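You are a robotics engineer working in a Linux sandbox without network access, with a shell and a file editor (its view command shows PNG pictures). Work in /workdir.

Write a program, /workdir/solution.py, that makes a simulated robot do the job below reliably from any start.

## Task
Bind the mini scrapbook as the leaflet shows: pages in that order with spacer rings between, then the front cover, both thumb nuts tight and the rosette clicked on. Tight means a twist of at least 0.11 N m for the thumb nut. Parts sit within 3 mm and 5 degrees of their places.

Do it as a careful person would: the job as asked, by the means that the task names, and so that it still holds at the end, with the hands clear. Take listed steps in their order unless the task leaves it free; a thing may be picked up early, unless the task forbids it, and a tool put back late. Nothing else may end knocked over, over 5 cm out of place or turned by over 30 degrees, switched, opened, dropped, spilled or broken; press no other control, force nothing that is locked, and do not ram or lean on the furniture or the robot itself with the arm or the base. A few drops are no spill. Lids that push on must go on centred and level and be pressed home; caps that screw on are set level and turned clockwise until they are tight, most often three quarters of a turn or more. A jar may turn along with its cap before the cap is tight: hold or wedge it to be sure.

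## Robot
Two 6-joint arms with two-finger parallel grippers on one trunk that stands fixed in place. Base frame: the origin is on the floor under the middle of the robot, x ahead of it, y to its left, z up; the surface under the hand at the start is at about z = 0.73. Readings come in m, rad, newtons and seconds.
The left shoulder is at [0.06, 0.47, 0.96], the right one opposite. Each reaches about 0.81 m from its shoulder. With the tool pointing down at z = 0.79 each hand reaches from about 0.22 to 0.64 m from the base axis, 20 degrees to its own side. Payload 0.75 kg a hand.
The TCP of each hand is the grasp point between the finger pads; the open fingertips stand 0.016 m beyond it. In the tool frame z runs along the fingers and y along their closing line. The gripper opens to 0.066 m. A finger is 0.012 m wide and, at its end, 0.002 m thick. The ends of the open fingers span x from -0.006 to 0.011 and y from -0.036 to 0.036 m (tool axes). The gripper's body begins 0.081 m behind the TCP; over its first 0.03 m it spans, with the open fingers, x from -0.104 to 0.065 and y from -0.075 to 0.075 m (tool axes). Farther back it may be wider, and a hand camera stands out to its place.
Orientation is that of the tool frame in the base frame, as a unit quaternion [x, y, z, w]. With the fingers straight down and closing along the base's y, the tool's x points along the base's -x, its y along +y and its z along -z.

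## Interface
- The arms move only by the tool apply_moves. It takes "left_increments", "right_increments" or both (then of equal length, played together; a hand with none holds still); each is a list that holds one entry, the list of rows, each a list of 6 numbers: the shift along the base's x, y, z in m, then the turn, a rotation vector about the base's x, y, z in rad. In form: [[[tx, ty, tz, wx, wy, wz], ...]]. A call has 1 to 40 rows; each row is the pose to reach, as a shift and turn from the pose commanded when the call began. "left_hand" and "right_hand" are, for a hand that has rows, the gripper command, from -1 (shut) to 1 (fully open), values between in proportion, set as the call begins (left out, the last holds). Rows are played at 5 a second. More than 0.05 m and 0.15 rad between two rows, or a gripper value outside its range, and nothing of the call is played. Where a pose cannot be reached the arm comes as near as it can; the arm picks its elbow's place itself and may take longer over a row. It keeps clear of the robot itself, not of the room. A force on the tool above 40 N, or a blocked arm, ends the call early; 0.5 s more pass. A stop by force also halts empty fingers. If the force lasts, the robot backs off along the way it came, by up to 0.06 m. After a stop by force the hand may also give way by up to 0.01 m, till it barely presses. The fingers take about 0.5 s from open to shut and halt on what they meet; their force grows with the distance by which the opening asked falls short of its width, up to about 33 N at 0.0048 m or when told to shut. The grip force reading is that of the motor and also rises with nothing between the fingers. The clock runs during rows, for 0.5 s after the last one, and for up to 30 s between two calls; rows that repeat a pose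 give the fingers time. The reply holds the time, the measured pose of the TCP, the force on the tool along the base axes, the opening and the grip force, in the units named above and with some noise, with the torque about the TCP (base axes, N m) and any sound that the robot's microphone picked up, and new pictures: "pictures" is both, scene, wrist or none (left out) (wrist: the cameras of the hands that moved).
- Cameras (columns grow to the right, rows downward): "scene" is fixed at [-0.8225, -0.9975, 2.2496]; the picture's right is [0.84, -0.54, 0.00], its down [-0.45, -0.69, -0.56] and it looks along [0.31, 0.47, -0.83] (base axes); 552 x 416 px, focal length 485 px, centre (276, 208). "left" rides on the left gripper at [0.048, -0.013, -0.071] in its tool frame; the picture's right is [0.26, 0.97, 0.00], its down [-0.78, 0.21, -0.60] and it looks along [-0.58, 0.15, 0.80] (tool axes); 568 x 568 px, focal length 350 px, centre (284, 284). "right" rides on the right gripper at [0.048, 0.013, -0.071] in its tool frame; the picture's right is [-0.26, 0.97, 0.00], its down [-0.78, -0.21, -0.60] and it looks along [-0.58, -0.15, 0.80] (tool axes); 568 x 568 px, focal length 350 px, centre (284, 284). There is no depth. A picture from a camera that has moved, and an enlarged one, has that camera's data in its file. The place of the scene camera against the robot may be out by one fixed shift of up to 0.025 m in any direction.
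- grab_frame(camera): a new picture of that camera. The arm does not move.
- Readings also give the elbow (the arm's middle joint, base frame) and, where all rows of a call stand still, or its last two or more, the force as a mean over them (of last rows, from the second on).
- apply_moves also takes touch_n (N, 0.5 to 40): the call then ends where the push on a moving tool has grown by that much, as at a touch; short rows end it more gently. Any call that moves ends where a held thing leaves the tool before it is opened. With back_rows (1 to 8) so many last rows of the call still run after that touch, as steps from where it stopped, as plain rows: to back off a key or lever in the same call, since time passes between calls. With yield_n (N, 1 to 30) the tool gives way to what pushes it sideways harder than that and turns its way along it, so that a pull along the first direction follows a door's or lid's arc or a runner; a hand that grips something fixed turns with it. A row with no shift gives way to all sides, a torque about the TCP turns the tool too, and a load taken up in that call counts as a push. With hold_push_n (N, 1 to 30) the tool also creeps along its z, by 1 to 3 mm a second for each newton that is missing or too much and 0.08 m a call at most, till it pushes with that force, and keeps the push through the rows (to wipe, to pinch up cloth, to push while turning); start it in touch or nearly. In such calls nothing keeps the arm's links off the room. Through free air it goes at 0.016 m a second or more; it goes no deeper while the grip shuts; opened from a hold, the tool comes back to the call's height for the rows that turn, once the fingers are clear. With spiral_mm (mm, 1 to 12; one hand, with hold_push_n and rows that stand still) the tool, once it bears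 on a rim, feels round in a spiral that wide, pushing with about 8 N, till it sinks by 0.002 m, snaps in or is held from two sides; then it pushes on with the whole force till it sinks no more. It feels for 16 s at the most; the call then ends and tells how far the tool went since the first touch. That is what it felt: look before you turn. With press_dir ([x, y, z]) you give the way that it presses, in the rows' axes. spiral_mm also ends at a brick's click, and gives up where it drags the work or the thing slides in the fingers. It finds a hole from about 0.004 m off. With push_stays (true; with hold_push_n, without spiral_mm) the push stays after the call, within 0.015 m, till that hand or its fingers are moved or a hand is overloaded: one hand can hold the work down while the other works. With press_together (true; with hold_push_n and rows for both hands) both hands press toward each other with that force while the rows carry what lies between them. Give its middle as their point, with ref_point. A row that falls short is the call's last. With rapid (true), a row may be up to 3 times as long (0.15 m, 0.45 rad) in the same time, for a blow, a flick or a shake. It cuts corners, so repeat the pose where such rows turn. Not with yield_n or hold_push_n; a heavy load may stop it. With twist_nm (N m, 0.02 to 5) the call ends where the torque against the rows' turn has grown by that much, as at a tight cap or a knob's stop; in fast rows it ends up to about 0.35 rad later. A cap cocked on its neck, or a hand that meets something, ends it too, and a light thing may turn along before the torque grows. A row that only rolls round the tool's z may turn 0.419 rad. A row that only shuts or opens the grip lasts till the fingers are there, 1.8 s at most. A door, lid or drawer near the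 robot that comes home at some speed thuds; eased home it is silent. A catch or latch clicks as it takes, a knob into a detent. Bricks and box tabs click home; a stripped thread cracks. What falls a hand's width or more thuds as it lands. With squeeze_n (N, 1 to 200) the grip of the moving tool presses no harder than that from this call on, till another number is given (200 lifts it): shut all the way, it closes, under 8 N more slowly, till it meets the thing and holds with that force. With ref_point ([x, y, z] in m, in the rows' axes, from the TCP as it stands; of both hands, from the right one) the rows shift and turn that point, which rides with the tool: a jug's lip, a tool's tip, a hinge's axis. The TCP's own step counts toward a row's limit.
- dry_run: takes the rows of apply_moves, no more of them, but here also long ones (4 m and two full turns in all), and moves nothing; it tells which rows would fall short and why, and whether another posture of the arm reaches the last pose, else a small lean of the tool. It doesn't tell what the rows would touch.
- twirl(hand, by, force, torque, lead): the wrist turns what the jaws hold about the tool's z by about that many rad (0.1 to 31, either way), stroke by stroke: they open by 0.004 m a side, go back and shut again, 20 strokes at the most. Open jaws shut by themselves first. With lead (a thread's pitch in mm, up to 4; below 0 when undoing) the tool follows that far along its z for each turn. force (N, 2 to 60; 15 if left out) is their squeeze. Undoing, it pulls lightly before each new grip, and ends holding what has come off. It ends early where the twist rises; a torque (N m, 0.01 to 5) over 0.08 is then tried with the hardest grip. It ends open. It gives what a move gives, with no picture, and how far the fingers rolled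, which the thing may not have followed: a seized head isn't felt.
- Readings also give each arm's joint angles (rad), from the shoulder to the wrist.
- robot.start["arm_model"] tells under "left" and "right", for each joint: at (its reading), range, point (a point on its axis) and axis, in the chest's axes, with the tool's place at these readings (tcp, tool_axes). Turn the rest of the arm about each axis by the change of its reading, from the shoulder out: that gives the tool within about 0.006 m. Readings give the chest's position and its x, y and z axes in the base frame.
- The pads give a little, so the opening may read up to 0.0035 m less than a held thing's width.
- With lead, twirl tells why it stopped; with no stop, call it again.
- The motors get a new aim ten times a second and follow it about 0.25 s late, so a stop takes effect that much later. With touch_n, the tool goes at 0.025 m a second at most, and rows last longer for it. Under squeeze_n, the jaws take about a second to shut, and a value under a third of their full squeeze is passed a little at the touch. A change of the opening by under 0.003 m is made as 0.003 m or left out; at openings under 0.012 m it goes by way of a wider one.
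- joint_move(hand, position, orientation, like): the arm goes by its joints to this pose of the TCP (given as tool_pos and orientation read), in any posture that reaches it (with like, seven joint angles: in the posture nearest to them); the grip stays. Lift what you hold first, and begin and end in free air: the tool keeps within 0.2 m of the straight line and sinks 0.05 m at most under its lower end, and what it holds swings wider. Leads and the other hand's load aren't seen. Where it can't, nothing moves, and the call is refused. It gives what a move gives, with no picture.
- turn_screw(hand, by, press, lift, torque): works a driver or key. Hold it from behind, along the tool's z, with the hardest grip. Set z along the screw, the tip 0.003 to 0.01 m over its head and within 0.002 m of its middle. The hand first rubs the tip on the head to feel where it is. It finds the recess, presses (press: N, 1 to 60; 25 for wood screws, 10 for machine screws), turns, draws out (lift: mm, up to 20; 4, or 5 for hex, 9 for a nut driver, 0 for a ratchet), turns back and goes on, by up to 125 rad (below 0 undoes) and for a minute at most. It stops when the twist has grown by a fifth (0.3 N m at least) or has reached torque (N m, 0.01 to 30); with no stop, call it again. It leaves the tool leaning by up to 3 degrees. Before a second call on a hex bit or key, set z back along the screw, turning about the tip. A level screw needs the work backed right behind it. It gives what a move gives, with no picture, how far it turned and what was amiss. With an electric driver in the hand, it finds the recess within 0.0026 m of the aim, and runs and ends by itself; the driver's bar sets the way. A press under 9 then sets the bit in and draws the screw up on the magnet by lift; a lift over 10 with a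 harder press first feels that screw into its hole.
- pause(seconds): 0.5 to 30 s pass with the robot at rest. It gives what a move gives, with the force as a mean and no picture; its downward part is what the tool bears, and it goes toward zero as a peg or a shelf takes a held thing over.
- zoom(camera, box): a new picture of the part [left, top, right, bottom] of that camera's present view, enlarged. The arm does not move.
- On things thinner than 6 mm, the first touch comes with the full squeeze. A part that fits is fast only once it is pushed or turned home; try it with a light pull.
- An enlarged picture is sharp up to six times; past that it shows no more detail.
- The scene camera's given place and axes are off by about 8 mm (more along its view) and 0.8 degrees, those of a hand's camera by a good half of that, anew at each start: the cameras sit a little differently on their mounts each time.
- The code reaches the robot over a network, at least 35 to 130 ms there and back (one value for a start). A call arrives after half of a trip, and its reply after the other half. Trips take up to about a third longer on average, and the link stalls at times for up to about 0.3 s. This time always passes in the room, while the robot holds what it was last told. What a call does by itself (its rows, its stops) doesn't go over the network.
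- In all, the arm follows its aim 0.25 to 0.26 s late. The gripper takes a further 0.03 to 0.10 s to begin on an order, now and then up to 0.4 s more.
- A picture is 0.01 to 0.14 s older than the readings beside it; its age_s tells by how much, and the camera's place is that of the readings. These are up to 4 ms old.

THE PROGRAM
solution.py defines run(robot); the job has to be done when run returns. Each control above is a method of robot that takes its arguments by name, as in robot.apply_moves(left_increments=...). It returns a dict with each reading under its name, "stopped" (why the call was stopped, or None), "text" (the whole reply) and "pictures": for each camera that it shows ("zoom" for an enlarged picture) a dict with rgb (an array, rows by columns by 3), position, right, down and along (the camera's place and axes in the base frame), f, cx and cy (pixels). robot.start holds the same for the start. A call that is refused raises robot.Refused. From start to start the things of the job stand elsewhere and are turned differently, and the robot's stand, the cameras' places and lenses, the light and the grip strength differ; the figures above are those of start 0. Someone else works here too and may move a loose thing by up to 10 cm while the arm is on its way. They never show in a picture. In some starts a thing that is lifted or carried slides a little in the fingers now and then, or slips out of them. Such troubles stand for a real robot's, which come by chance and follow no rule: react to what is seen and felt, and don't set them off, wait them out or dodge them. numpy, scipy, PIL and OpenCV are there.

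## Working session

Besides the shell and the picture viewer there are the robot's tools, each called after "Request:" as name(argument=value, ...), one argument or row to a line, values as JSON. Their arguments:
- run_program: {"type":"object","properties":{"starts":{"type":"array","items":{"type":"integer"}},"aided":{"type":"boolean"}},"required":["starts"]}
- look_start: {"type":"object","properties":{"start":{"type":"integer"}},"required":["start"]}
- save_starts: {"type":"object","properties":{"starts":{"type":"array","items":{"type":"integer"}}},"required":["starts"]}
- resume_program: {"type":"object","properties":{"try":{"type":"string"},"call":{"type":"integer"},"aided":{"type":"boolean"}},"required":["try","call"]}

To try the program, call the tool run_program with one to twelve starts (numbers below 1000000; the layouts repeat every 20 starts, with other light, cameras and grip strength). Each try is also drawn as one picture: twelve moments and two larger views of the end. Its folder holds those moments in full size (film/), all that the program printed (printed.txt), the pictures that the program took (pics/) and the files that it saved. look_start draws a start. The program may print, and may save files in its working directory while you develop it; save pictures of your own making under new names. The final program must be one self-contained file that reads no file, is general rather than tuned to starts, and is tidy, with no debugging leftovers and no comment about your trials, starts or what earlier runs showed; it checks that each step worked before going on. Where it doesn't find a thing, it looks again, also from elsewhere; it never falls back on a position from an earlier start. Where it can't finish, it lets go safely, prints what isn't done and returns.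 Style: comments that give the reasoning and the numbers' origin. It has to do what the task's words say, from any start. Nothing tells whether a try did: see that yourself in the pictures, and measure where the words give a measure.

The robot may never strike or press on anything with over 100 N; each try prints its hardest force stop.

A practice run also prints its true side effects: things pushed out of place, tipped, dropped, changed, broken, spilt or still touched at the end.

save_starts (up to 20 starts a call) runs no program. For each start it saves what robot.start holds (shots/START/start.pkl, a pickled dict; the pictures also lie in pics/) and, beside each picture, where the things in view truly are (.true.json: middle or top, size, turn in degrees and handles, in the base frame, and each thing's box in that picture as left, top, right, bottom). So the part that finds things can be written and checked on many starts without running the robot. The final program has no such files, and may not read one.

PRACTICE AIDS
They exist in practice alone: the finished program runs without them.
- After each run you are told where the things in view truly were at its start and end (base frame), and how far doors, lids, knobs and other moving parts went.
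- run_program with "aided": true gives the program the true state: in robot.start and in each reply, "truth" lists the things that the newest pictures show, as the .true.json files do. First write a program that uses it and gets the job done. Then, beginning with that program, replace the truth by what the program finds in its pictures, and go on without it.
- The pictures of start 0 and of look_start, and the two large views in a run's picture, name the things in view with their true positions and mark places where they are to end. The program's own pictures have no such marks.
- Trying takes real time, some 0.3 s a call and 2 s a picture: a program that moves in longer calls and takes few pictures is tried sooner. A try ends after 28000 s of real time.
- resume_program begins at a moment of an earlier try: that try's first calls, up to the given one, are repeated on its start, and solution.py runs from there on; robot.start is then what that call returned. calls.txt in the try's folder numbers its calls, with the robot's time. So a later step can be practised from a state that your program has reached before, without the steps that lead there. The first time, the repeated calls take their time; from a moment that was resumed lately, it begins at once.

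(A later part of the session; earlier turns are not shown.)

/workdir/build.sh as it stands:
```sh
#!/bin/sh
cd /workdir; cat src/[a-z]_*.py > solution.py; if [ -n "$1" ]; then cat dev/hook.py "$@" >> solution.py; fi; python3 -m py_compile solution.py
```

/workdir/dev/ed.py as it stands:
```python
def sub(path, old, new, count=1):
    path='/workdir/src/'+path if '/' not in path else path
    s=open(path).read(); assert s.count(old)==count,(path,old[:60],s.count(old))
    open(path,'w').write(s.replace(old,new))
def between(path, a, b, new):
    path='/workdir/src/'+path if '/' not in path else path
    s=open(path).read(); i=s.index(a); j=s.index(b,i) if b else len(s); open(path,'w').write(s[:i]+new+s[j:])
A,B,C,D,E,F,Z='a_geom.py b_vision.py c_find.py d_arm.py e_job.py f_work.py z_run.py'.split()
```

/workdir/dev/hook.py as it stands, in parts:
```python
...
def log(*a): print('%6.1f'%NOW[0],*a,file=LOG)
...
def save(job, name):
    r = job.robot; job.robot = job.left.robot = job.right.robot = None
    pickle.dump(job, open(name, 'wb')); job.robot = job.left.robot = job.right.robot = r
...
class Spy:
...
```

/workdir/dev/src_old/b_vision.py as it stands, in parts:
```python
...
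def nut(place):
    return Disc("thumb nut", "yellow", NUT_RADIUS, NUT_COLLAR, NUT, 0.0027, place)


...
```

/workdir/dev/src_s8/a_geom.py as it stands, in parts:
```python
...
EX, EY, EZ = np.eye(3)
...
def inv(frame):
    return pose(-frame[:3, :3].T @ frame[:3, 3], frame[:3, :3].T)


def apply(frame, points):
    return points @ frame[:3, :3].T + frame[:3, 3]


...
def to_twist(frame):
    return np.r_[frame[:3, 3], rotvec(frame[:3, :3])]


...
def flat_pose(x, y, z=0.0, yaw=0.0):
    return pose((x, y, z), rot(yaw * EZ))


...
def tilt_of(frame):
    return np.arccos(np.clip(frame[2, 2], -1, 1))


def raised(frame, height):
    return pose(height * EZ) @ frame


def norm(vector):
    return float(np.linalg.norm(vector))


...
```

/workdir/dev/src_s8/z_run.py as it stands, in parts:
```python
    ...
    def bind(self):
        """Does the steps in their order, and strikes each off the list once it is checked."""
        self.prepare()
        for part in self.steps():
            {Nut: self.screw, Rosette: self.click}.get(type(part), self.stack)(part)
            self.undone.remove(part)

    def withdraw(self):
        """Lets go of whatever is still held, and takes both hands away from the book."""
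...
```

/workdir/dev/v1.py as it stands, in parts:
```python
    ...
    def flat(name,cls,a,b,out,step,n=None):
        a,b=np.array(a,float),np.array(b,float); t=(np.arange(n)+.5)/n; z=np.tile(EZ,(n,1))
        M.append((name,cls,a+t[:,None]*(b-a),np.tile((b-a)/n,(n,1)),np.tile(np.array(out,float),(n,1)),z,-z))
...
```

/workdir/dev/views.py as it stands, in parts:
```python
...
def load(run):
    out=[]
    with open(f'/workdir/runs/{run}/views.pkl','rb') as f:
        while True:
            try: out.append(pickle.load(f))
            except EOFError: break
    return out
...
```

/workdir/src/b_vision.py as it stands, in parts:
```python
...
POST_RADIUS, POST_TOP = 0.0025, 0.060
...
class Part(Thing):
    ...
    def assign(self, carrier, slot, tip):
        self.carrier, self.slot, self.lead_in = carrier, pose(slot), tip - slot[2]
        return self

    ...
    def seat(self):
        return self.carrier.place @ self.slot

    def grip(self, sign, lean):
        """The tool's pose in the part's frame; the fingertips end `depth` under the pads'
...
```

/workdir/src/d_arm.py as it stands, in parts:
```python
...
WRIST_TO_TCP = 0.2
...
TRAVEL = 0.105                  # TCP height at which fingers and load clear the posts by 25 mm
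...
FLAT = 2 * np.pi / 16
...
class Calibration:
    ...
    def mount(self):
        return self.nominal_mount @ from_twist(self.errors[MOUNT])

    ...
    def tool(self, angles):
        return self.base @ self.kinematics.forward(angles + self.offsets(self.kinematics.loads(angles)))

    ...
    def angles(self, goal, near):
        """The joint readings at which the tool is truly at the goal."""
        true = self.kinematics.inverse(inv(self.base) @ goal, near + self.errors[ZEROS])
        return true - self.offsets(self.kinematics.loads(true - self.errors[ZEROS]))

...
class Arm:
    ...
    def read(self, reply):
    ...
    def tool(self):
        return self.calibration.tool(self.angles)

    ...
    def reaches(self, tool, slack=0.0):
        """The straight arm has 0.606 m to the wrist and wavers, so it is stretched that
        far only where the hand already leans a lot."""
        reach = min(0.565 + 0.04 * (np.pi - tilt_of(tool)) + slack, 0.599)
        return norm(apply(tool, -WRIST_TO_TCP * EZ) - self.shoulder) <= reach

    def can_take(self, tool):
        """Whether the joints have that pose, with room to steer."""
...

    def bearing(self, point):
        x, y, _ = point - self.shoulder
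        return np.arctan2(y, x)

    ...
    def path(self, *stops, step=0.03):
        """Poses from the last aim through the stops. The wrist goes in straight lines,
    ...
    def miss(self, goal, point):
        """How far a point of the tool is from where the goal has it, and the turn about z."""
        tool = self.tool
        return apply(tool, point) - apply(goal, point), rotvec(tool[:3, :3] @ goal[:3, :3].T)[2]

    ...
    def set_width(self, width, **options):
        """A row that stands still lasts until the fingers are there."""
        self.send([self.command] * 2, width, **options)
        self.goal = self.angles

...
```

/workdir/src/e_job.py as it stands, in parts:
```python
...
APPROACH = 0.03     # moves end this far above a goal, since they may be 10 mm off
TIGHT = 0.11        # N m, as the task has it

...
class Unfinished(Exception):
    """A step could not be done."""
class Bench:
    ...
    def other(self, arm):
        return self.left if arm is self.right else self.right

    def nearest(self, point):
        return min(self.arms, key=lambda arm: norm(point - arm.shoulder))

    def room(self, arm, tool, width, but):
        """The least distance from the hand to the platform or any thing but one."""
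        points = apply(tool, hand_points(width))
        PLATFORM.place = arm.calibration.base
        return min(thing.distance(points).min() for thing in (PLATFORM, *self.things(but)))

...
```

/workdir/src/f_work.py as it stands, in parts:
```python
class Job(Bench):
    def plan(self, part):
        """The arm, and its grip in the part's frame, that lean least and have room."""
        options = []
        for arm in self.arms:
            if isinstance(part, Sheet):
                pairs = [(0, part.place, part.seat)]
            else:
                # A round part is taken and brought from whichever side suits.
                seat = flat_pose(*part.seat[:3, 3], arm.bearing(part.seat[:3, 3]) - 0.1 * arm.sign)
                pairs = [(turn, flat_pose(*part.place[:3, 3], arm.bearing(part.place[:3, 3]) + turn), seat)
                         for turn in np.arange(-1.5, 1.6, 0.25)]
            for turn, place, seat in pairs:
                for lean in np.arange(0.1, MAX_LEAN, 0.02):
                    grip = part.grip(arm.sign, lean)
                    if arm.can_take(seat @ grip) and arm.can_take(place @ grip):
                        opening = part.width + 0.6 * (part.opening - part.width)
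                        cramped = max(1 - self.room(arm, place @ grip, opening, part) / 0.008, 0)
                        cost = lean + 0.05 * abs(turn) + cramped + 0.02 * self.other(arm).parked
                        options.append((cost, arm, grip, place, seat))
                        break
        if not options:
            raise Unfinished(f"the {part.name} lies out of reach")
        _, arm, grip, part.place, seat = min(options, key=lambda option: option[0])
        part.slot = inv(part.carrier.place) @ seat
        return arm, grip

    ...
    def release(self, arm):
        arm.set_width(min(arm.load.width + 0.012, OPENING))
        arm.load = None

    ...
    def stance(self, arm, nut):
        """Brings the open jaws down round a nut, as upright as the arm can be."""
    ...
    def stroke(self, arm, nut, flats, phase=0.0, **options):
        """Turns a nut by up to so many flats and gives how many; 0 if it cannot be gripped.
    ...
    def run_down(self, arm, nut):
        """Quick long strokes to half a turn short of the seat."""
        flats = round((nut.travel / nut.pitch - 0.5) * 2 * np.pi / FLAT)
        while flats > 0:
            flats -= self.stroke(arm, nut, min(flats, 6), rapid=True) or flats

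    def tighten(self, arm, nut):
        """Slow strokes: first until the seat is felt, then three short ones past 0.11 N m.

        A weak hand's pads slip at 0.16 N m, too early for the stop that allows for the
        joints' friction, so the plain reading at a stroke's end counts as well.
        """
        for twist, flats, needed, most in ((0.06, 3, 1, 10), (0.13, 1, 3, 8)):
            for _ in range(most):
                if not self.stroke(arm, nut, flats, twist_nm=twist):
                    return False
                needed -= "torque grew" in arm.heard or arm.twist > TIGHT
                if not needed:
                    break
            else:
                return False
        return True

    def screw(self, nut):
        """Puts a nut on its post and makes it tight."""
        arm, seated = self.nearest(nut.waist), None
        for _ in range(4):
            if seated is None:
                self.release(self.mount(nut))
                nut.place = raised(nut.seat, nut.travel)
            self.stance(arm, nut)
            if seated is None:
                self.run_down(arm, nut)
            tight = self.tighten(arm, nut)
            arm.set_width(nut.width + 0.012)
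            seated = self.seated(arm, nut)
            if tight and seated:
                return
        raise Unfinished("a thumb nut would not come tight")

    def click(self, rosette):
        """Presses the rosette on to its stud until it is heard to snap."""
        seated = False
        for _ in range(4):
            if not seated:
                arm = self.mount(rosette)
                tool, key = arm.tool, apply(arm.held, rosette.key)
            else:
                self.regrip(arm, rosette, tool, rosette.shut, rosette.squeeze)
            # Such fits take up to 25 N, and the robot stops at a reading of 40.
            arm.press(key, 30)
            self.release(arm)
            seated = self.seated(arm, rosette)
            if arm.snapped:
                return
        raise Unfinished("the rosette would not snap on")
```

Request:
run_program(
  starts=[1,7,26,4,16],
  aided=true,
)

```text
start 1: the program ran to its end; ended at 529 s after 327 calls; force stops 0; side effects: none; picture: runs/035_start1/film.png
truly, at the start (base frame, m): photo page middle [0.383, -0.27, 0.759], turned -90.0 degrees; spacer ring middle [0.283, -0.39, 0.757], turned -90.0 degrees; photo page middle [0.483, 0.12, 0.759], turned -90.0 degrees; spacer ring middle [0.333, -0.39, 0.757], turned -90.0 degrees; photo page middle [0.283, -0.27, 0.759], turned -90.0 degrees; spacer ring middle [0.383, 0.25, 0.757], turned -90.0 degrees; spacer ring middle [0.383, -0.39, 0.757], turned -90.0 degrees; photo page middle [0.283, 0.12, 0.759], turned -90.0 degrees; spacer ring middle [0.433, 0.25, 0.757], turned -90.0 degrees; spacer ring middle [0.433, -0.39, 0.757], turned -90.0 degrees; photo page middle [0.483, -0.27, 0.759], turned -90.0 degrees; spacer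 ring middle [0.483, -0.39, 0.757], turned -90.0 degrees; front cover middle [0.383, 0.12, 0.758], turned -90.0 degrees; thumb nut middle [0.308, -0.005, 0.753], turned 90.0 degrees; snap rosette middle [0.29, -0.14, 0.757], turned -81.0 degrees; back cover middle [0.428, -0.075, 0.778], turned -90.0 degrees
truly, at the end (base frame, m): photo page middle [0.383, -0.27, 0.759], turned -90.0 degrees; spacer ring middle [0.283, -0.39, 0.757], turned -90.0 degrees; photo page middle [0.483, 0.12, 0.759], turned -90.0 degrees; spacer ring middle [0.333, -0.39, 0.757], turned -90.0 degrees; photo page middle [0.283, -0.27, 0.759], turned -90.0 degrees; spacer ring middle [0.383, -0.39, 0.757], turned -90.0 degrees; photo page middle [0.283, 0.12, 0.759], turned -90.0 degrees; spacer ring middle [0.433, -0.39, 0.757], turned -90.0 degrees; photo page middle [0.483, -0.27, 0.759], turned -90.0 degrees; spacer ring middle [0.483, -0.39, 0.757], turned -90.0 degrees; front cover middle [0.428, -0.075, 0.754], turned -90.0 degrees; thumb nut middle [0.446, -0.019, 0.804], turned 54.0 degrees; thumb nut middle [0.408, -0.02, 0.804], turned 60.0 degrees; snap rosette middle [0.29, -0.14, 0.757], turned -81.0 degrees; binding board middle [0.383, -0.07, 0.744], turned -90.0 degrees; back cover middle [0.428, -0.075, 0.778], turned -90.0 degrees

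start 7: the program ran to its end; ended at 595 s after 412 calls; force stops 0; side effects: none; picture: runs/035_start7/film.png
truly, at the start (base frame, m): photo page middle [0.383, -0.22, 0.759], turned -90.0 degrees; spacer ring middle [0.283, 0.3, 0.757], turned -90.0 degrees; spacer ring middle [0.283, -0.34, 0.757], turned -90.0 degrees; photo page middle [0.483, 0.17, 0.759], turned -90.0 degrees; spacer ring middle [0.333, 0.3, 0.757], turned -90.0 degrees; spacer ring middle [0.333, -0.34, 0.757], turned -90.0 degrees; photo page middle [0.283, -0.22, 0.759], turned -90.0 degrees; spacer ring middle [0.383, 0.3, 0.757], turned -90.0 degrees; spacer ring middle [0.383, -0.34, 0.757], turned -90.0 degrees; photo page middle [0.283, 0.17, 0.759], turned -90.0 degrees; spacer ring middle [0.433, 0.3, 0.757], turned -90.0 degrees; spacer ring middle [0.433, -0.34, 0.757], turned -90.0 degrees; photo page middle [0.483, -0.22, 0.759], turned -90.0 degrees; spacer ring middle [0.483, -0.34, 0.757], turned -90.0 degrees; front cover middle [0.383, 0.17, 0.758], turned -90.0 degrees; thumb nut middle [0.308, 0.045, 0.753], turned 90.0 degrees
truly, at the end (base frame, m): photo page middle [0.383, -0.219, 0.759], turned -90.0 degrees; spacer ring middle [0.283, -0.34, 0.757], turned -90.0 degrees; photo page middle [0.483, 0.171, 0.759], turned -90.0 degrees; spacer ring middle [0.333, -0.34, 0.757], turned -90.0 degrees; photo page middle [0.283, -0.219, 0.759], turned -90.0 degrees; spacer ring middle [0.383, 0.3, 0.757], turned -90.0 degrees; spacer ring middle [0.383, -0.34, 0.757], turned -90.0 degrees; photo page middle [0.283, 0.171, 0.759], turned -90.0 degrees; spacer ring middle [0.433, -0.34, 0.757], turned -90.0 degrees; photo page middle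 [0.483, -0.219, 0.759], turned -90.0 degrees; spacer ring middle [0.483, -0.34, 0.757], turned -90.0 degrees; front cover middle [0.428, -0.025, 0.754], turned -90.0 degrees; thumb nut middle [0.448, 0.031, 0.804], turned 103.0 degrees; thumb nut middle [0.41, 0.031, 0.804], turned 97.0 degrees; binding board middle [0.383, -0.02, 0.744], turned -90.0 degrees; back cover middle [0.428, -0.025, 0.778], turned -91.0 degrees

start 26: the program ran to its end; ended at 714 s after 437 calls; force stops 0; side effects: none; picture: runs/035_start26/film.png
truly, at the start (base frame, m): photo page middle [0.483, -0.269, 0.759], turned -90.0 degrees; spacer ring middle [0.383, 0.25, 0.757], turned -90.0 degrees; spacer ring middle [0.383, -0.39, 0.757], turned -90.0 degrees; photo page middle [0.583, 0.121, 0.759], turned -90.0 degrees; spacer ring middle [0.433, -0.39, 0.757], turned -90.0 degrees; photo page middle [0.383, -0.269, 0.759], turned -90.0 degrees; spacer ring middle [0.483, 0.25, 0.757], turned -90.0 degrees; spacer ring middle [0.483, -0.39, 0.757], turned -90.0 degrees; photo page middle [0.383, 0.121, 0.759], turned -90.0 degrees; spacer ring middle [0.533, 0.25, 0.757], turned -90.0 degrees; spacer ring middle [0.533, -0.39, 0.757], turned -90.0 degrees; photo page middle [0.583, -0.269, 0.759], turned -90.0 degrees; spacer ring middle [0.583, 0.25, 0.757], turned -90.0 degrees; spacer ring middle [0.583, -0.39, 0.757], turned -90.0 degrees; front cover middle [0.483, 0.12, 0.758], turned -90.0 degrees; thumb nut middle [0.391, 0.008, 0.753], turned 1.0 degrees
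truly, at the end (base frame, m): photo page middle [0.483, -0.27, 0.759], turned -90.0 degrees; spacer ring middle [0.383, -0.39, 0.757], turned -90.0 degrees; photo page middle [0.583, 0.121, 0.759], turned -90.0 degrees; spacer ring middle [0.433, -0.39, 0.757], turned -90.0 degrees; photo page middle [0.383, -0.27, 0.759], turned -90.0 degrees; spacer ring middle [0.483, -0.39, 0.757], turned -90.0 degrees; photo page middle [0.383, 0.12, 0.759], turned -90.0 degrees; spacer ring middle [0.533, -0.39, 0.757], turned -90.0 degrees; photo page middle [0.583, -0.269, 0.759], turned -90.0 degrees; spacer ring middle [0.583, -0.39, 0.757], turned -90.0 degrees; front cover middle [0.528, -0.075, 0.754], turned -90.0 degrees; thumb nut middle [0.509, -0.019, 0.804], turned -6.0 degrees; thumb nut middle [0.547, -0.019, 0.804], turned 89.0 degrees; binding board middle [0.483, -0.07, 0.744], turned -90.0 degrees; back cover middle [0.528, -0.075, 0.778], turned -90.0 degrees

start 4: the program ran to its end; ended at 578 s after 388 calls; force stops 0; side effects: none; picture: runs/035_start4/film.png
truly, at the start (base frame, m): photo page middle [0.383, -0.27, 0.759], turned -90.0 degrees; spacer ring middle [0.283, 0.25, 0.757], turned -90.0 degrees; photo page middle [0.483, 0.12, 0.759], turned -90.0 degrees; spacer ring middle [0.333, 0.25, 0.757], turned -90.0 degrees; spacer ring middle [0.333, -0.39, 0.757], turned -90.0 degrees; photo page middle [0.283, -0.27, 0.759], turned -90.0 degrees; spacer ring middle [0.383, 0.25, 0.757], turned -90.0 degrees; spacer ring middle [0.383, -0.39, 0.757], turned -90.0 degrees; photo page middle [0.283, 0.12, 0.759], turned -90.0 degrees; spacer ring middle [0.433, -0.39, 0.757], turned -90.0 degrees; photo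 page middle [0.483, -0.27, 0.759], turned -90.0 degrees; spacer ring middle [0.483, -0.39, 0.757], turned -90.0 degrees; front cover middle [0.383, 0.12, 0.758], turned -90.0 degrees; thumb nut middle [0.308, -0.005, 0.753], turned 90.0 degrees; thumb nut middle [0.308, -0.065, 0.753], turned 90.0 degrees; snap rosette middle [0.308, -0.132, 0.757], turned 90.0 degrees
truly, at the end (base frame, m): photo page middle [0.383, -0.27, 0.759], turned -90.0 degrees; spacer ring middle [0.283, -0.39, 0.757], turned -90.0 degrees; photo page middle [0.483, 0.12, 0.759], turned -90.0 degrees; spacer ring middle [0.333, -0.39, 0.757], turned -90.0 degrees; photo page middle [0.283, -0.27, 0.759], turned -90.0 degrees; spacer ring middle [0.383, -0.39, 0.757], turned -90.0 degrees; photo page middle [0.283, 0.12, 0.759], turned -90.0 degrees; spacer ring middle [0.433, -0.39, 0.757], turned -90.0 degrees; photo page middle [0.483, -0.27, 0.759], turned -90.0 degrees; spacer ring middle [0.483, -0.39, 0.757], turned -90.0 degrees; front cover middle [0.428, -0.075, 0.754], turned -90.0 degrees; thumb nut middle [0.448, -0.019, 0.804], turned 75.0 degrees; thumb nut middle [0.41, -0.019, 0.804], turned 79.0 degrees; binding board middle [0.383, -0.07, 0.744], turned -90.0 degrees; back cover middle [0.428, -0.075, 0.778], turned -91.0 degrees; pink baby t-shirt middle [0.61, -0.616, 0.752], its own corners (two of the hem, then the upper outer ends) [[0.657, -0.643, 0.732], [0.597, -0.673, 0.732], [0.562, -0.645, 0.731], [0.688, -0.549, 0.731]], the middle of its top edge [0.581, -0.623, 0.76], 28% lying open

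start 16: the program ran to its end; ended at 58 s after 43 calls; force stops 0; side effects: none; picture: runs/035_start16/film.png
truly, at the start (base frame, m): photo page middle [0.483, -0.27, 0.759], turned -90.0 degrees; spacer ring middle [0.383, 0.25, 0.757], turned -90.0 degrees; photo page middle [0.583, 0.12, 0.759], turned -90.0 degrees; spacer ring middle [0.433, 0.25, 0.757], turned -90.0 degrees; spacer ring middle [0.433, -0.39, 0.757], turned -90.0 degrees; photo page middle [0.383, -0.27, 0.759], turned -90.0 degrees; spacer ring middle [0.483, -0.39, 0.757], turned -90.0 degrees; photo page middle [0.383, 0.12, 0.759], turned -90.0 degrees; spacer ring middle [0.533, -0.39, 0.757], turned -90.0 degrees; photo page middle [0.583, -0.27, 0.759], turned -90.0 degrees; spacer ring middle [0.583, -0.39, 0.757], turned -90.0 degrees; front cover middle [0.483, 0.12, 0.758], turned -90.0 degrees; thumb nut middle [0.408, -0.005, 0.753], turned 90.0 degrees; thumb nut middle [0.408, -0.065, 0.753], turned 90.0 degrees; snap rosette middle [0.42, -0.128, 0.757], turned 44.0 degrees; binding board middle [0.483, -0.07, 0.744], turned -90.0 degrees
truly, at the end (base frame, m): photo page middle [0.483, -0.27, 0.759], turned -90.0 degrees; spacer ring middle [0.383, -0.39, 0.757], turned -90.0 degrees; photo page middle [0.583, 0.12, 0.759], turned -90.0 degrees; spacer ring middle [0.433, -0.39, 0.757], turned -90.0 degrees; photo page middle [0.383, -0.27, 0.759], turned -90.0 degrees; spacer ring middle [0.483, -0.39, 0.757], turned -90.0 degrees; photo page middle [0.383, 0.12, 0.759], turned -90.0 degrees; spacer ring middle [0.533, -0.39, 0.757], turned -90.0 degrees; photo page middle [0.583, -0.27, 0.759], turned -90.0 degrees; spacer ring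 middle [0.583, -0.39, 0.757], turned -90.0 degrees; front cover middle [0.483, 0.12, 0.758], turned -90.0 degrees; binding board middle [0.483, -0.07, 0.744], turned -90.0 degrees; back cover middle [0.528, -0.075, 0.778], turned -90.0 degrees
                                   ~^^^^^^^^^^^^^
  File "solution.py", line 1367, in plan
    raise Unfinished(f"the {part.name} lies out of reach")
sol.Unfinished: the front cover lies out of reach
```

```bash
cd /workdir; cat runs/035_start16/log.txt | cut -c1-200 | tail -50; for s in 1 7 26 4; do echo == $s; grep -E "SCAN|< tighten" runs/035_start$s/log.txt | cut -c1-120 | awk '{printf "%s | ", $3" "$4" "$5" "$6; if(NR%6==0) print ""}'; echo; done
```

```text
  21.5 look sup 0.91 n 392 shift [-0.2  0.1 -0. ]
  24.2 TRUTH ring(483,250,757|-90|0) ring(533,250,757|-90|0)
  24.2 PIC 9
  24.2 look sup 0.80 n 414 shift [-0.  0.  0.]
  27.3 PIC 10
  27.3 look sup 0.93 n 246 shift [0.  0.  0.1]
  31.2 PIC 11
  31.2 look sup 0.93 n 547 shift [-7.3  0.3 -0.3]
  34.8 PIC 12
  34.8 look sup 0.85 n 547 shift [ 0.4 -0.8 -0.1]
  37.4 PIC 13
  37.4 look sup 0.96 n 476 shift [-0.7 -0.  -0.5]
  39.8 PIC 14
  39.8 look sup 0.85 n 459 shift [ 0.2 -0.3 -0.3]
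  42.4 PIC 15
  42.4 look sup 0.85 n 484 shift [ 0.1  1.  -0. ]
  44.9 PIC 16
  44.9 look sup 0.92 n 202 shift [-0.  0. -0.]
  47.4 PIC 17
  47.4 look sup 0.81 n 485 shift [-0.3 -0.  -0.2]
  49.9 PIC 18
  49.9 look sup 0.77 n 609 shift [-0.2 -0.  -0. ]
  53.2 PIC 19
  53.2 look sup 0.87 n 247 shift [-0.  -0.2  0. ]
  53.2 > stack front cover
  53.2 > pick front cover
  53.2 > plan front cover
  53.2 Traceback (most recent call last):
  File "solution.py", line 1852, in run
    cover=job.sheets[-1]; job.stack(cover.assign(job.back,SHEET*EZ,POST_TOP))
                          ~~~~~~~~~^^^^^^^^^^^^^^^^^^^^^^^^^^^^^^^^^^^^^^^^^^
  File "solution.py", line 1816, in g
    log('>',name,*[getattr(x,'name',getattr(x,'side','')) for x in a]); r=f(self,*a,**k)
                                                                          ~^^^^^^^^^^^^^
  File "solution.py", line 1553, in stack
    arm = self.pick(part)
  File "solution.py", line 1816, in g
    log('>',name,*[getattr(x,'name',getattr(x,'side','')) for x in a]); r=f(self,*a,**k)
                                                                          ~^^^^^^^^^^^^^
  File "solution.py", line 1377, in pick
    arm, grip = self.plan(part)
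                ~~~~~~~~~^^^^^^
  File "solution.py", line 1816, in g
    log('>',name,*[getattr(x,'name',getattr(x,'side','')) for x in a]); r=f(self,*a,**k)
                                                                          ~^^^^^^^^^^^^^
  File "solution.py", line 1367, in plan
    raise Unfinished(f"the {part.name} lies out of reach")
sol.Unfinished: the front cover lies out of reach

  54.4   width 66.0 -> 66.0 force 0.1
== 1
tighten True   | 0.13 -11 - 0.19 | 0.13 -8 - 0.08 | 0.13 -4 - -0.06 | 0.13 0 - -0.00 | 0.13 4 stop 0.03 | 
0.13 8 stop 0.03 | 0.11 -11 - 0.20 | 0.11 -8 - 0.06 | 0.11 -4 - -0.05 | 0.11 0 - -0.03 | 0.11 4 stop 0.02 | 
0.11 8 stop 0.02 | 0.09 -11 - 0.19 | 0.09 -8 - 0.11 | 0.09 -4 - -0.06 | 0.09 0 stop 0.01 | 0.09 4 stop -0.03 | 
0.09 8 stop 0.09 | tighten True   | 0.13 -11 stop 0.04 | 0.13 -8 - 0.14 | 0.13 -4 - 0.10 | 0.13 0 - -0.10 | 
0.13 4 - 0.03 | 0.13 8 stop 0.03 | 0.11 -11 stop 0.06 | 0.11 -8 stop 0.01 | 0.11 -4 - 0.03 | 0.11 0 - -0.08 | 
0.11 4 - 0.03 | 0.11 8 stop 0.03 | 0.09 -11 stop 0.01 | 0.09 -8 - 0.15 | 0.09 -4 - 0.03 | 0.09 0 - -0.07 | 
0.09 4 stop -0.04 | 0.09 8 - -0.02 | 
== 7
tighten True   | 0.13 -11 stop 0.01 | 0.13 -8 stop 0.03 | 0.13 -4 stop 0.02 | 0.13 0 stop 0.03 | 0.13 4 stop 0.01 | 
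0.13 8 - 0.09 | 0.11 -11 stop 0.04 | 0.11 -8 stop 0.09 | 0.11 -4 stop 0.02 | 0.11 0 stop 0.03 | 0.11 4 - 0.11 | 
0.11 8 - 0.04 | 0.09 -11 stop 0.01 | 0.09 -8 stop -0.02 | 0.09 -4 stop 0.02 | 0.09 0 stop -0.01 | 0.09 4 stop 0.03 | 
0.09 8 - 0.00 | tighten True   | 0.13 -11 stop 0.02 | 0.13 -8 stop 0.01 | 0.13 -4 - 0.21 | 0.13 0 - 0.14 | 
0.13 4 - 0.02 | 0.13 8 - -0.04 | 0.11 -11 stop -0.02 | 0.11 -8 stop -0.01 | 0.11 -4 stop 0.02 | 0.11 0 stop 0.02 | 
0.11 4 - 0.10 | 0.11 8 - -0.07 | 0.09 -11 stop 0.00 | 0.09 -8 stop -0.03 | 0.09 -4 stop -0.03 | 0.09 0 - 0.15 | 
0.09 4 - 0.05 | 0.09 8 - -0.08 | 
== 26
tighten False   | 0.13 -11 - 0.10 | 0.13 -8 - -0.04 | 0.13 -4 - -0.00 | 0.13 0 stop 0.03 | 0.13 4 - 0.03 | 
0.13 8 stop 0.02 | 0.11 -11 stop 0.02 | 0.11 -8 - 0.01 | 0.11 -4 stop 0.01 | 0.11 0 stop 0.01 | 0.11 4 stop -0.08 | 
0.11 8 stop 0.03 | 0.09 -11 - 0.07 | 0.09 -8 stop 0.01 | 0.09 -4 - -0.02 | 0.09 0 - 0.03 | 0.09 4 stop 0.02 | 
0.09 8 stop -0.00 | tighten True   | 0.13 -11 - -0.05 | 0.13 -8 stop 0.01 | 0.13 -4 stop 0.15 | 0.13 0 stop 0.03 | 
0.13 4 stop 0.08 | 0.13 8 stop 0.03 | 0.11 -11 stop 0.02 | 0.11 -8 stop 0.07 | 0.11 -4 stop 0.02 | 0.11 0 stop -0.01 | 
0.11 4 stop 0.02 | 0.11 8 stop 0.03 | 0.09 -11 - -0.02 | 0.09 -8 stop 0.03 | 0.09 -4 stop 0.05 | 0.09 0 stop 0.05 | 
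0.09 4 stop -0.00 | 0.09 8 stop 0.04 | 
== 4
tighten True   | 0.13 -11 stop 0.09 | 0.13 -8 stop 0.02 | 0.13 -4 stop -0.02 | 0.13 0 stop 0.04 | 0.13 4 stop -0.01 | 
0.13 8 stop 0.02 | 0.11 -11 stop -0.01 | 0.11 -8 stop 0.03 | 0.11 -4 stop -0.00 | 0.11 0 stop -0.00 | 0.11 4 stop -0.01 | 
0.11 8 stop 0.01 | 0.09 -11 stop 0.06 | 0.09 -8 stop 0.10 | 0.09 -4 stop -0.01 | 0.09 0 stop -0.02 | 0.09 4 stop 0.05 | 
0.09 8 stop 0.04 | tighten True   | 0.13 -11 stop 0.09 | 0.13 -8 stop -0.04 | 0.13 -4 stop 0.01 | 0.13 0 stop 0.01 | 
0.13 4 stop 0.06 | 0.13 8 stop 0.05 | 0.11 -11 stop 0.10 | 0.11 -8 stop 0.02 | 0.11 -4 stop -0.01 | 0.11 0 stop -0.01 | 
0.11 4 stop 0.03 | 0.11 8 stop 0.03 | 0.09 -11 stop 0.05 | 0.09 -8 stop -0.04 | 0.09 -4 stop 0.03 | 0.09 0 stop 0.01 | 
0.09 4 stop 0.00 | 0.09 8 stop -0.00 | 
```

```bash
cd /workdir && grep -E "plan (left|right)|> stack" runs/030_start16/log.txt | cut -c1-110 | paste - - | cut -c1-170; grep -E "plan (left|right)|> stack" runs/030_start6/log.txt | grep -v ring | cut -c1-110 | head -0; ls runs/035_start16 runs/030_start16; head -30 dev/t21.py
```

```text
  54.9 > stack pink page	  54.9   plan right lean 26 at [   0. -200.    7.] yaw 0
 105.1 > stack spacer ring	 105.1   plan right lean 26 at [-100. -320.    6.] yaw -15
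 138.5 > stack spacer ring	 138.5   plan left lean 25 at [-100.  320.    6.] yaw -63
 182.9 > stack yellow page	 182.9   plan left lean 44 at [100. 190.   7.] yaw 0
 219.3 > stack spacer ring	 219.3   plan left lean 25 at [-50. 320.   6.] yaw -59
 249.0 > stack spacer ring	 249.0   plan right lean 26 at [ -50. -320.    6.] yaw -17
 282.3 > stack green page	 282.3   plan right lean 26 at [-100. -200.    7.] yaw 0
 314.7 > stack spacer ring	 314.7   plan right lean 25 at [   0. -320.    6.] yaw -18
 347.5 > stack spacer ring	 347.5   plan left lean 25 at [  0. 320.   6.] yaw -42
 379.4 > stack blue page	 379.4   plan left lean 39 at [-100.  190.    7.] yaw 0
 413.7 > stack spacer ring	 413.7   plan left lean 25 at [ 50. 320.   6.] yaw -25
 443.1 > stack spacer ring	 443.1   plan right lean 25 at [  50. -320.    6.] yaw -5
 474.4 > stack purple page	 474.4   plan right lean 28 at [ 100. -200.    7.] yaw 0
 504.8 > stack spacer ring	 504.8   plan right lean 25 at [ 100. -320.    6.] yaw 9
 540.8 > stack spacer ring	 540.8   plan left lean 25 at [100. 320.   6.] yaw -23
 572.5 > stack front cover	 572.5   plan left lean 39 at [  0. 190.   7.] yaw 0
runs/030_start16:
calls.txt
film
film.png
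job.pkl
job0.pkl
log.txt
pics
printed.txt
solution.py
views.pkl

runs/035_start16:
calls.txt
film
film.png
job.pkl
log.txt
pics
printed.txt
solution.py
views.pkl
import sys; sys.path.insert(0,'/workdir/dev')
from off import *
ims=[]
for s,t0,t1 in ((0,99,131),(15,115,148)):
    P=[p for p in views('/workdir/runs/027_start%d/views.pkl'%s) if t0<=p['t']<=t1]
    print([(round(p['t']),round(p['width']*1e3,1)) for p in P])
    for p in (P[0],P[1],P[2],P[-2] if s==0 else P[-1]): ims.append(p['rgb'][...,::-1].copy())
tile(ims,'/workdir/dev/a.png',4,480)
```

```bash
cd /workdir && cat dev/off.py; cat > dev/t22.py <<'EOF'
import sys; sys.path.insert(0,'/workdir/dev')
from off import *
import glob
for f in ['035_start16/job.pkl','030_start16/job0.pkl','030_start6/job0.pkl','030_start9/job0.pkl','035_start26/job.pkl','030_start15/job0.pkl']:
    job=pickle.load(open('/workdir/runs/'+f,'rb'))
    print(f,'shoulders',[np.round(a.shoulder*1e3).tolist() for a in job.arms],'zeros L',np.round(job.left.calibration.errors[:6],3).tolist())
    A=job.left; cover=job.sheets[-1]
    for h in (0.003,0.012,0.048):
        cover.assign(job.back,h*EZ,POST_TOP); cover.place=flat_pose(0,.19,.007)
        out=[]
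        for lean in np.radians([36,39,42,45,47.5,50,55]):
            g=cover.grip(1,lean); t=cover.seat@g
            d=[norm(apply(x,-WRIST_TO_TCP*EZ)-A.shoulder) for x in (t,raised(t,TRAVEL-t[2,3]))]
            an=A.calibration.angles(t,np.array([A.bearing(t[:3,3]),.5,1.3,0,1.2,0]))
            out.append('%.0f:%.0f/%.0f %s a4=%.2f'%(np.degrees(lean),d[0]*1e3,d[1]*1e3,'Y' if A.can_take(t) else 'n',an[4]))
        print('  h',h,' | '.join(out))
EOF
python3 dev/t22.py
```

```text
import pickle,numpy as np,sys,time,types,glob
_g={}; exec(''.join(open(f).read() for f in sorted(glob.glob('/workdir/src/[a-d]_*.py'))),_g); globals().update({k:v for k,v in _g.items() if not k.startswith('__')})
np.set_printoptions(precision=1, suppress=True, linewidth=220)
def V(p):
    v=View(dict(rgb=p['rgb'],f=p['f'],cx=p['c'][0]+.5,cy=p['c'][1]+.5),p['grey']); mount=inv(p['tool'])@p['cam']; margin=1.5*MM
    for side in (-1, 1):
        corners = np.array([(x + (margin if x > 0 else -margin), side * (p['width'] / 2 + y + (margin if y else -margin)), z + margin * (z > 0)) for x, y, z in FINGER])
        v.hide(apply(inv(mount), corners))
    return v
def draw(v,cam,thing,place,others=(),col=(0,255,0),im=None):
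    im=v.rgb[...,::-1].copy() if im is None else im; old=thing.place; thing.place=place
    for q in v.project(apply(inv(cam),visible_edges([thing],cam[:3,3],others)['at'])):
        if abs(q).max()<9999: cv2.circle(im,tuple(np.round(q*16).astype(int)),16,col,-1,cv2.LINE_AA,4)
    thing.place=old; return im
def tw(a,b): return to_twist(inv(a)@b)*np.r_[[1e3]*3,[57.3]*3]
def views(path):
    out=[]; f=open(path,'rb')
    while True:
        try: p=pickle.load(f)
        except Exception: return out
        p['rgb']=cv2.imdecode(p['jpg'],1)[...,::-1].copy(); out.append(p)
def tile(ims,name,cols=3,size=400):
    ims=[cv2.resize(i,(size,size),interpolation=cv2.INTER_AREA) for i in ims]
    while len(ims)%cols: ims.append(ims[0]*0)
    cv2.imwrite(name,np.vstack([np.hstack(ims[i:i+cols]) for i in range(0,len(ims),cols)]))Traceback (most recent call last):
  File "/workdir/dev/t22.py", line 5, in <module>
    job=pickle.load(open('/workdir/runs/'+f,'rb'))
ModuleNotFoundError: No module named 'sol'
```

```bash
cd /workdir && cat > dev/offj.py <<'EOF'
import pickle,numpy as np,sys,time,types,glob
_m=sys.modules['sol']=types.ModuleType('sol')
exec(''.join(open(f).read() for f in sorted(glob.glob('/workdir/src/[a-z]_*.py'))),_m.__dict__)
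_m.trace=_m.trace2=_m.trace3=lambda *a:None
globals().update({k:v for k,v in _m.__dict__.items() if not k.startswith('__')})
np.set_printoptions(precision=1, suppress=True, linewidth=220)
def J(f): return pickle.load(open('/workdir/runs/'+f,'rb'))
EOF
sed -i 's/from off import/from offj import/' dev/t22.py; python3 dev/t22.py
```

```text
035_start16/job.pkl shoulders [[-426.0, -399.0, 212.0], [-423.0, 539.0, 211.0]] zeros L [0.008, -0.007, 0.003, -0.023, 0.003, 0.005]
  h 0.003 36:598/599 n a4=1.01 | 39:592/593 n a4=0.95 | 42:587/587 n a4=0.90 | 45:583/582 n a4=0.87 | 48:580/577 n a4=0.85 | 50:576/573 Y a4=0.83 | 55:571/566 Y a4=0.83
  h 0.012 36:597/599 n a4=1.02 | 39:592/593 n a4=0.95 | 42:587/587 n a4=0.91 | 45:582/582 Y a4=0.87 | 48:579/577 Y a4=0.85 | 50:576/573 Y a4=0.84 | 55:570/566 Y a4=0.83
  h 0.048 36:597/599 n a4=1.07 | 39:591/593 n a4=1.00 | 42:586/587 Y a4=0.95 | 45:581/582 Y a4=0.91 | 48:577/577 Y a4=0.89 | 50:573/573 Y a4=0.87 | 55:567/566 Y a4=0.85
030_start16/job0.pkl shoulders [[-426.0, -399.0, 212.0], [-422.0, 539.0, 211.0]] zeros L [0.008, -0.006, 0.002, -0.024, 0.002, 0.006]
  h 0.003 36:598/599 n a4=1.01 | 39:592/593 n a4=0.95 | 42:587/587 n a4=0.90 | 45:583/582 n a4=0.87 | 48:580/577 n a4=0.85 | 50:576/573 Y a4=0.83 | 55:571/566 Y a4=0.83
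  h 0.012 36:597/599 n a4=1.02 | 39:592/593 n a4=0.95 | 42:587/587 n a4=0.91 | 45:582/582 Y a4=0.87 | 48:579/577 Y a4=0.85 | 50:576/573 Y a4=0.84 | 55:570/566 Y a4=0.83
  h 0.048 36:597/599 n a4=1.07 | 39:591/593 n a4=1.00 | 42:586/587 Y a4=0.95 | 45:581/582 Y a4=0.91 | 48:577/577 Y a4=0.89 | 50:573/573 Y a4=0.87 | 55:567/566 Y a4=0.85
030_start6/job0.pkl shoulders [[-424.0, -401.0, 212.0], [-416.0, 542.0, 210.0]] zeros L [-0.009, -0.008, -0.0, 0.031, 0.035, -0.036]
  h 0.003 36:594/596 n a4=0.95 | 39:589/590 n a4=0.89 | 42:584/584 n a4=0.85 | 45:580/578 Y a4=0.81 | 48:576/574 Y a4=0.80 | 50:573/570 Y a4=0.78 | 55:568/562 Y a4=0.78
  h 0.012 36:594/596 n a4=0.96 | 39:589/590 n a4=0.90 | 42:584/584 Y a4=0.86 | 45:579/578 Y a4=0.82 | 48:575/574 Y a4=0.80 | 50:572/570 Y a4=0.79 | 55:567/562 Y a4=0.78
  h 0.048 36:594/596 n a4=1.01 | 39:588/590 Y a4=0.94 | 42:582/584 Y a4=0.90 | 45:577/578 Y a4=0.86 | 48:573/574 Y a4=0.84 | 50:570/570 Y a4=0.82 | 55:563/562 Y a4=0.80
030_start9/job0.pkl shoulders [[-420.0, -399.0, 212.0], [-421.0, 537.0, 212.0]] zeros L [-0.017, -0.008, -0.0, -0.055, 0.011, -0.007]
  h 0.003 36:595/597 n a4=0.98 | 39:590/590 n a4=0.92 | 42:585/585 n a4=0.88 | 45:580/579 Y a4=0.85 | 48:577/575 Y a4=0.83 | 50:574/571 Y a4=0.82 | 55:569/563 Y a4=0.81
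  h 0.012 36:594/597 n a4=0.99 | 39:589/590 n a4=0.93 | 42:584/585 Y a4=0.89 | 45:580/579 Y a4=0.86 | 48:576/575 Y a4=0.84 | 50:573/571 Y a4=0.82 | 55:568/563 Y a4=0.82
  h 0.048 36:594/597 n a4=1.04 | 39:588/590 Y a4=0.98 | 42:583/585 Y a4=0.93 | 45:578/579 Y a4=0.89 | 48:574/575 Y a4=0.87 | 50:571/571 Y a4=0.85 | 55:564/563 Y a4=0.84
035_start26/job.pkl shoulders [[-424.0, -401.0, 212.0], [-416.0, 542.0, 211.0]] zeros L [-0.008, -0.001, 0.002, 0.032, 0.034, -0.033]
  h 0.003 36:594/596 n a4=0.94 | 39:589/590 n a4=0.89 | 42:584/584 n a4=0.84 | 45:580/578 Y a4=0.81 | 48:576/574 Y a4=0.79 | 50:573/570 Y a4=0.78 | 55:568/562 Y a4=0.78
  h 0.012 36:594/596 n a4=0.95 | 39:589/590 n a4=0.90 | 42:583/584 Y a4=0.85 | 45:579/578 Y a4=0.82 | 48:575/574 Y a4=0.80 | 50:572/570 Y a4=0.79 | 55:567/562 Y a4=0.78
  h 0.048 36:594/596 n a4=1.00 | 39:588/590 Y a4=0.94 | 42:582/584 Y a4=0.89 | 45:577/578 Y a4=0.85 | 48:573/574 Y a4=0.83 | 50:570/570 Y a4=0.81 | 55:563/562 Y a4=0.80
030_start15/job0.pkl shoulders [[-422.0, -456.0, 211.0], [-432.0, 489.0, 211.0]] zeros L [-0.015, -0.009, -0.003, -0.054, -0.044, -0.026]
  h 0.003 36:576/577 Y a4=0.97 | 39:571/572 Y a4=0.94 | 42:567/566 Y a4=0.92 | 45:563/561 Y a4=0.90 | 48:560/558 Y a4=0.90 | 50:557/554 Y a4=0.90 | 55:553/547 Y a4=0.91
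  h 0.012 36:575/577 Y a4=0.98 | 39:570/572 Y a4=0.95 | 42:566/566 Y a4=0.93 | 45:562/561 Y a4=0.91 | 48:559/558 Y a4=0.90 | 50:556/554 Y a4=0.90 | 55:552/547 Y a4=0.91
  h 0.048 36:575/577 Y a4=1.03 | 39:570/572 Y a4=0.99 | 42:565/566 Y a4=0.97 | 45:560/561 Y a4=0.95 | 48:557/558 Y a4=0.93 | 50:554/554 Y a4=0.93 | 55:548/547 Y a4=0.93
```

```bash
cd /workdir && cat > dev/t22.py <<'EOF'
from offj import *
np.set_printoptions(precision=3)
for f in ['035_start16/job.pkl','030_start6/job0.pkl']:
    job=J(f)
    A=job.left; print(A.kinematics.limits.T)
    for sheet,h,pl in ((job.sheets[1],.012,(.1,.19)),(job.sheets[-1],.003,(0,.19))):
        sheet.assign(job.back,h*EZ,POST_TOP); sheet.place=flat_pose(*pl,.007)
        for lean in np.radians([39,42,45,47.5,50]):
            g=sheet.grip(1,lean); t=sheet.seat@g
            an=A.calibration.angles(t,np.array([A.bearing(t[:3,3]),.5,1.3,0,1.2,0]))
            print(sheet.name,round(np.degrees(lean)),an,A.can_take(t),A.can_take(sheet.place@g),'room %.1f'%(1e3*job.room(A,t,.06,sheet)))
EOF
cd dev && python3 t22.py
```

```text
[[-3.054 -1.815  0.035 -3.054 -1.833 -3.054]
 [ 3.054  1.222  3.107  3.054  2.199  3.054]]
yellow page 39 [ 0.651  1.209  0.628  0.678  0.955 -1.209] False True room 6.5
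yellow page 42 [ 0.639  1.186  0.7    0.765  0.908 -1.295] False True room 6.5
yellow page 45 [ 0.628  1.171  0.757  0.857  0.874 -1.385] True True room 6.5
yellow page 48 [ 0.618  1.163  0.797  0.936  0.853 -1.461] True True room 6.5
yellow page 50 [ 0.609  1.158  0.831  1.016  0.84  -1.538] True True room 6.5
front cover 39 [ 0.651  1.228  0.621  0.682  0.946 -1.217] False True room 1.5
front cover 42 [ 0.639  1.206  0.691  0.771  0.9   -1.305] False True room 1.5
front cover 45 [ 0.628  1.191  0.748  0.864  0.867 -1.395] False True room 1.5
front cover 48 [ 0.618  1.183  0.788  0.944  0.847 -1.472] False True room 1.5
front cover 50 [ 0.609  1.179  0.821  1.024  0.834 -1.55 ] True True room 1.5
[[-3.054 -1.815  0.035 -3.054 -1.833 -3.054]
 [ 3.054  1.222  3.107  3.054  2.199  3.054]]
yellow page 39 [ 0.678  1.19   0.671  0.627  0.899 -1.174] False True room 6.5
yellow page 42 [ 0.666  1.17   0.737  0.716  0.855 -1.261] True True room 6.5
yellow page 45 [ 0.654  1.156  0.792  0.81   0.822 -1.351] True True room 6.5
yellow page 48 [ 0.644  1.148  0.831  0.89   0.803 -1.429] True True room 6.5
yellow page 50 [ 0.635  1.144  0.864  0.971  0.79  -1.508] True True room 6.5
front cover 39 [ 0.677  1.209  0.664  0.633  0.89  -1.183] False True room 1.5
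front cover 42 [ 0.665  1.189  0.73   0.723  0.847 -1.271] False True room 1.5
front cover 45 [ 0.654  1.175  0.784  0.817  0.815 -1.363] True True room 1.5
front cover 48 [ 0.644  1.168  0.822  0.898  0.796 -1.441] True True room 1.5
front cover 50 [ 0.635  1.165  0.854  0.98   0.784 -1.52 ] True True room 1.5
```

```bash
cd /workdir && python3 - <<'EOF'
import re,glob
for f in sorted(glob.glob('runs/0[23]*_start*/log.txt')):
    seen={}
    for l in open(f):
        if 'TRUTH' in l:
            for n,x,y,z,yaw,t in re.findall(r'(\w+)\((-?\d+),(-?\d+),(-?\d+)\|(-?\d+)\|(-?\d+)\)',l):
                x,y,z=int(x),int(y),int(z)
                if (n=='nut' and z<=754) or (n=='rosette' and z<=757):
                    L=seen.setdefault(n,[])
                    if all(abs(x-a)+abs(y-b)>5 for a,b,_ in L): L.append((x,y,l.split()[0]))
    if len(seen.get('nut',[]))>2 or len(seen.get('rosette',[]))>1: print(f,seen)
EOF
grep -c "> search" runs/03*_start*/log.txt | grep -v ":0" | tr '\n' ' '; grep -n can_take src/*.py
```

```text
runs/027_start0/log.txt {'nut': [(358, 45, '5.2'), (340, -13, '5.2')], 'rosette': [(358, -82, '5.2'), (462, -127, '467.8')]}
runs/027_start1/log.txt {'nut': [(308, -5, '6.0'), (308, -65, '6.0'), (307, 10, '269.8')], 'rosette': [(290, -140, '6.0'), (294, -62, '269.8')]}
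runs/027_start6/log.txt {'nut': [(391, 8, '5.4'), (408, -65, '5.4')], 'rosette': [(408, -132, '5.4'), (383, -161, '100.0'), (368, -180, '102.3')]}
runs/028_start0/log.txt {'nut': [(358, 45, '5.2'), (340, -13, '5.2')], 'rosette': [(358, -82, '5.2'), (354, -80, '195.2')]}
runs/029_start15/log.txt {'nut': [(408, 45, '5.2'), (408, -15, '5.2'), (373, -78, '244.8')], 'rosette': [(392, -86, '5.2')]}
runs/029_start6/log.txt {'nut': [(391, 8, '5.4'), (408, -65, '5.4'), (576, -31, '501.7')], 'rosette': [(408, -132, '5.4')]}
runs/032_start18/log.txt {'nut': [(358, 95, '5.0'), (358, 35, '5.0')], 'rosette': [(338, -42, '9.1'), (389, 0, '117.2'), (406, 14, '120.1')]}
runs/030_start10/log.txt:4 runs/030_start9/log.txt:1 runs/032_start0/log.txt:3 runs/032_start1/log.txt:3 runs/032_start15/log.txt:3 runs/032_start18/log.txt:4 runs/032_start6/log.txt:4 runs/033_start15/log.txt:1 runs/033_start26/log.txt:1 runs/033_start35/log.txt:1 runs/033_start6/log.txt:1 runs/034_start0/log.txt:2 runs/034_start1/log.txt:2 runs/034_start15/log.txt:2 runs/034_start35/log.txt:2 runs/034_start6/log.txt:2 runs/034_start9/log.txt:2 runs/035_start1/log.txt:2 runs/035_start26/log.txt:2 runs/035_start4/log.txt:2 runs/035_start7/log.txt:3 src/d_arm.py:269:    def can_take(self, tool):
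src/f_work.py:16:                    if arm.can_take(seat @ grip) and arm.can_take(place @ grip):
```

```bash
cd /workdir && python3 - <<'EOF'
import sys; sys.path.insert(0,'dev')
from ed import *
between(D,"    def can_take(self, tool):","    def bearing(",'''    def leeway(self, tool):
        """How far the joints are from their limits in that pose; below 0 if they do not have it."""
        if not self.reaches(tool) or not self.reaches(raised(tool, TRAVEL - tool[2, 3])):
            return -1.0
        angles = self.calibration.angles(tool, np.array([self.bearing(tool[:3, 3]), 0.5, 1.3, 0, 1.2, 0]))
        # With a straight wrist the hand could not be steered.
        if np.abs(to_twist(inv(tool) @ self.calibration.tool(angles))).max() > 0.002 or angles[4] < 0.25:
            return -1.0
        low, high = self.kinematics.limits.T
        return min((angles - low).min(), (high - angles).min())

''')
between(F,"                    if arm.can_take(seat @ grip)","        if not options:",'''                    leeway = min(arm.leeway(seat @ grip), arm.leeway(place @ grip))
                    if leeway > 0:
                        opening = part.width + 0.6 * (part.opening - part.width)
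                        cramped = max(1 - self.room(arm, place @ grip, opening, part) / 0.008, 0)
                        cost = lean + 0.05 * abs(turn) + cramped + 0.02 * self.other(arm).parked
                        options.append((cost + 20 * max(LEEWAY - leeway, 0), arm, grip, place, seat))
                    if leeway > LEEWAY:
                        break
''')
sub(E,'TIGHT = 0.11 ','LEEWAY = 0.04       # rad that a joint should have left for steering and pressing\nTIGHT = 0.11 ')
between(F,"    def tighten(self, arm, nut):","    def click(",'''    def tighten(self, arm, nut):
        """Slow strokes: first until the seat is felt, then short ones until three pass 0.11 N m.

        A weak hand's pads slip over the nut's corners at 0.16 N m, too early for the stop that
        allows for the joints' friction, so the plain reading at a stroke's end counts as well.
        It is high only just past a flat; so after a stroke that feels nothing, the next is
        shifted by a quarter of a flat.
        """
        misses = 0
        for twist, flats, needed, most in ((0.06, 3, 1, 10), (0.13, 1, 3, 14)):
            for _ in range(most):
                if not self.stroke(arm, nut, flats, (misses % 4 - 1.5) * FLAT / 4, twist_nm=twist):
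                    return False
                felt = "torque grew" in arm.heard or arm.twist > TIGHT
                needed, misses = needed - felt, misses + (not felt)
                if not needed:
                    break
            else:
                return False
        return True

    def screw(self, nut):
        """Puts a nut on its post and makes it tight."""
        arm, loose = self.nearest(nut.waist), True
        for _ in range(4):
            if loose:
                self.release(self.mount(nut))
                nut.place = raised(nut.seat, nut.travel)
            self.stance(arm, nut)
            if loose:
                self.run_down(arm, nut)
            tight = self.tighten(arm, nut)
            gripped = abs(arm.width - nut.width) < nut.give
            arm.set_width(nut.width + 0.012)
            seated = self.seated(arm, nut)
            if tight and seated is not False:
                return
            # It has fallen off only if it is neither felt nor seen on the post.
            loose = seated is None and not gripped
        raise Unfinished("a thumb nut would not come tight")

''')
EOF
cat > dev/x14.py <<'EOF'
def run(robot):
    robot=Spy(robot,13000); job=Job(robot)
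    try:
        job.bind(); print('bound')
    except Exception: log(traceback.format_exc()); print(traceback.format_exc()[-200:])
    job.withdraw(); save(job,'job.pkl')
    import resource; print('cpu %.0f'%time.process_time(),'MB',resource.getrusage(0).ru_maxrss//1024,'real %.0f'%(time.time()-robot.t0))
EOF
cat > dev/t23.py <<'EOF'
from offj import *
for f in ['035_start16/job.pkl','030_start6/job0.pkl','030_start3/job0.pkl']:
    job=J(f); t=time.time()
    for sheet,h,pl in ((job.sheets[1],.012,(.1,.19)),(job.sheets[-1],.003,(0,.19)),(job.sheets[-1],.048,(0,.19)),(job.sheets[0],.003,(0,-.2))):
        sheet.assign(job.back,h*EZ,POST_TOP); sheet.place=flat_pose(*pl,.007)
        a,g=job.plan(sheet); print(f,sheet.name,h,a.side,'lean %.1f'%(180-np.degrees(tilt_of(g))),'leeway %.3f'%a.leeway(sheet.seat@g),'%.2f s'%(time.time()-t))
EOF
(cd dev && python3 t23.py); ./build.sh dev/x14.py
```

```text
035_start16/job.pkl yellow page 0.012 left lean 43.5 leeway 0.044 0.14 s
035_start16/job.pkl front cover 0.003 left lean 47.0 leeway 0.037 0.34 s
035_start16/job.pkl front cover 0.048 left lean 40.1 leeway 0.089 0.49 s
035_start16/job.pkl pink page 0.003 right lean 26.4 leeway 0.119 0.58 s
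030_start6/job0.pkl yellow page 0.012 left lean 40.1 leeway 0.040 0.12 s
030_start6/job0.pkl front cover 0.003 left lean 43.5 leeway 0.041 0.30 s
030_start6/job0.pkl front cover 0.048 left lean 39.0 leeway 0.097 0.44 s
030_start6/job0.pkl pink page 0.003 right lean 26.4 leeway 0.119 0.52 s
030_start3/job0.pkl yellow page 0.012 left lean 6.9 leeway 0.255 0.13 s
030_start3/job0.pkl front cover 0.003 left lean 6.9 leeway 0.240 0.21 s
030_start3/job0.pkl front cover 0.048 left lean 6.9 leeway 0.311 0.30 s
030_start3/job0.pkl pink page 0.003 right lean 14.9 leeway 0.190 0.47 s
```

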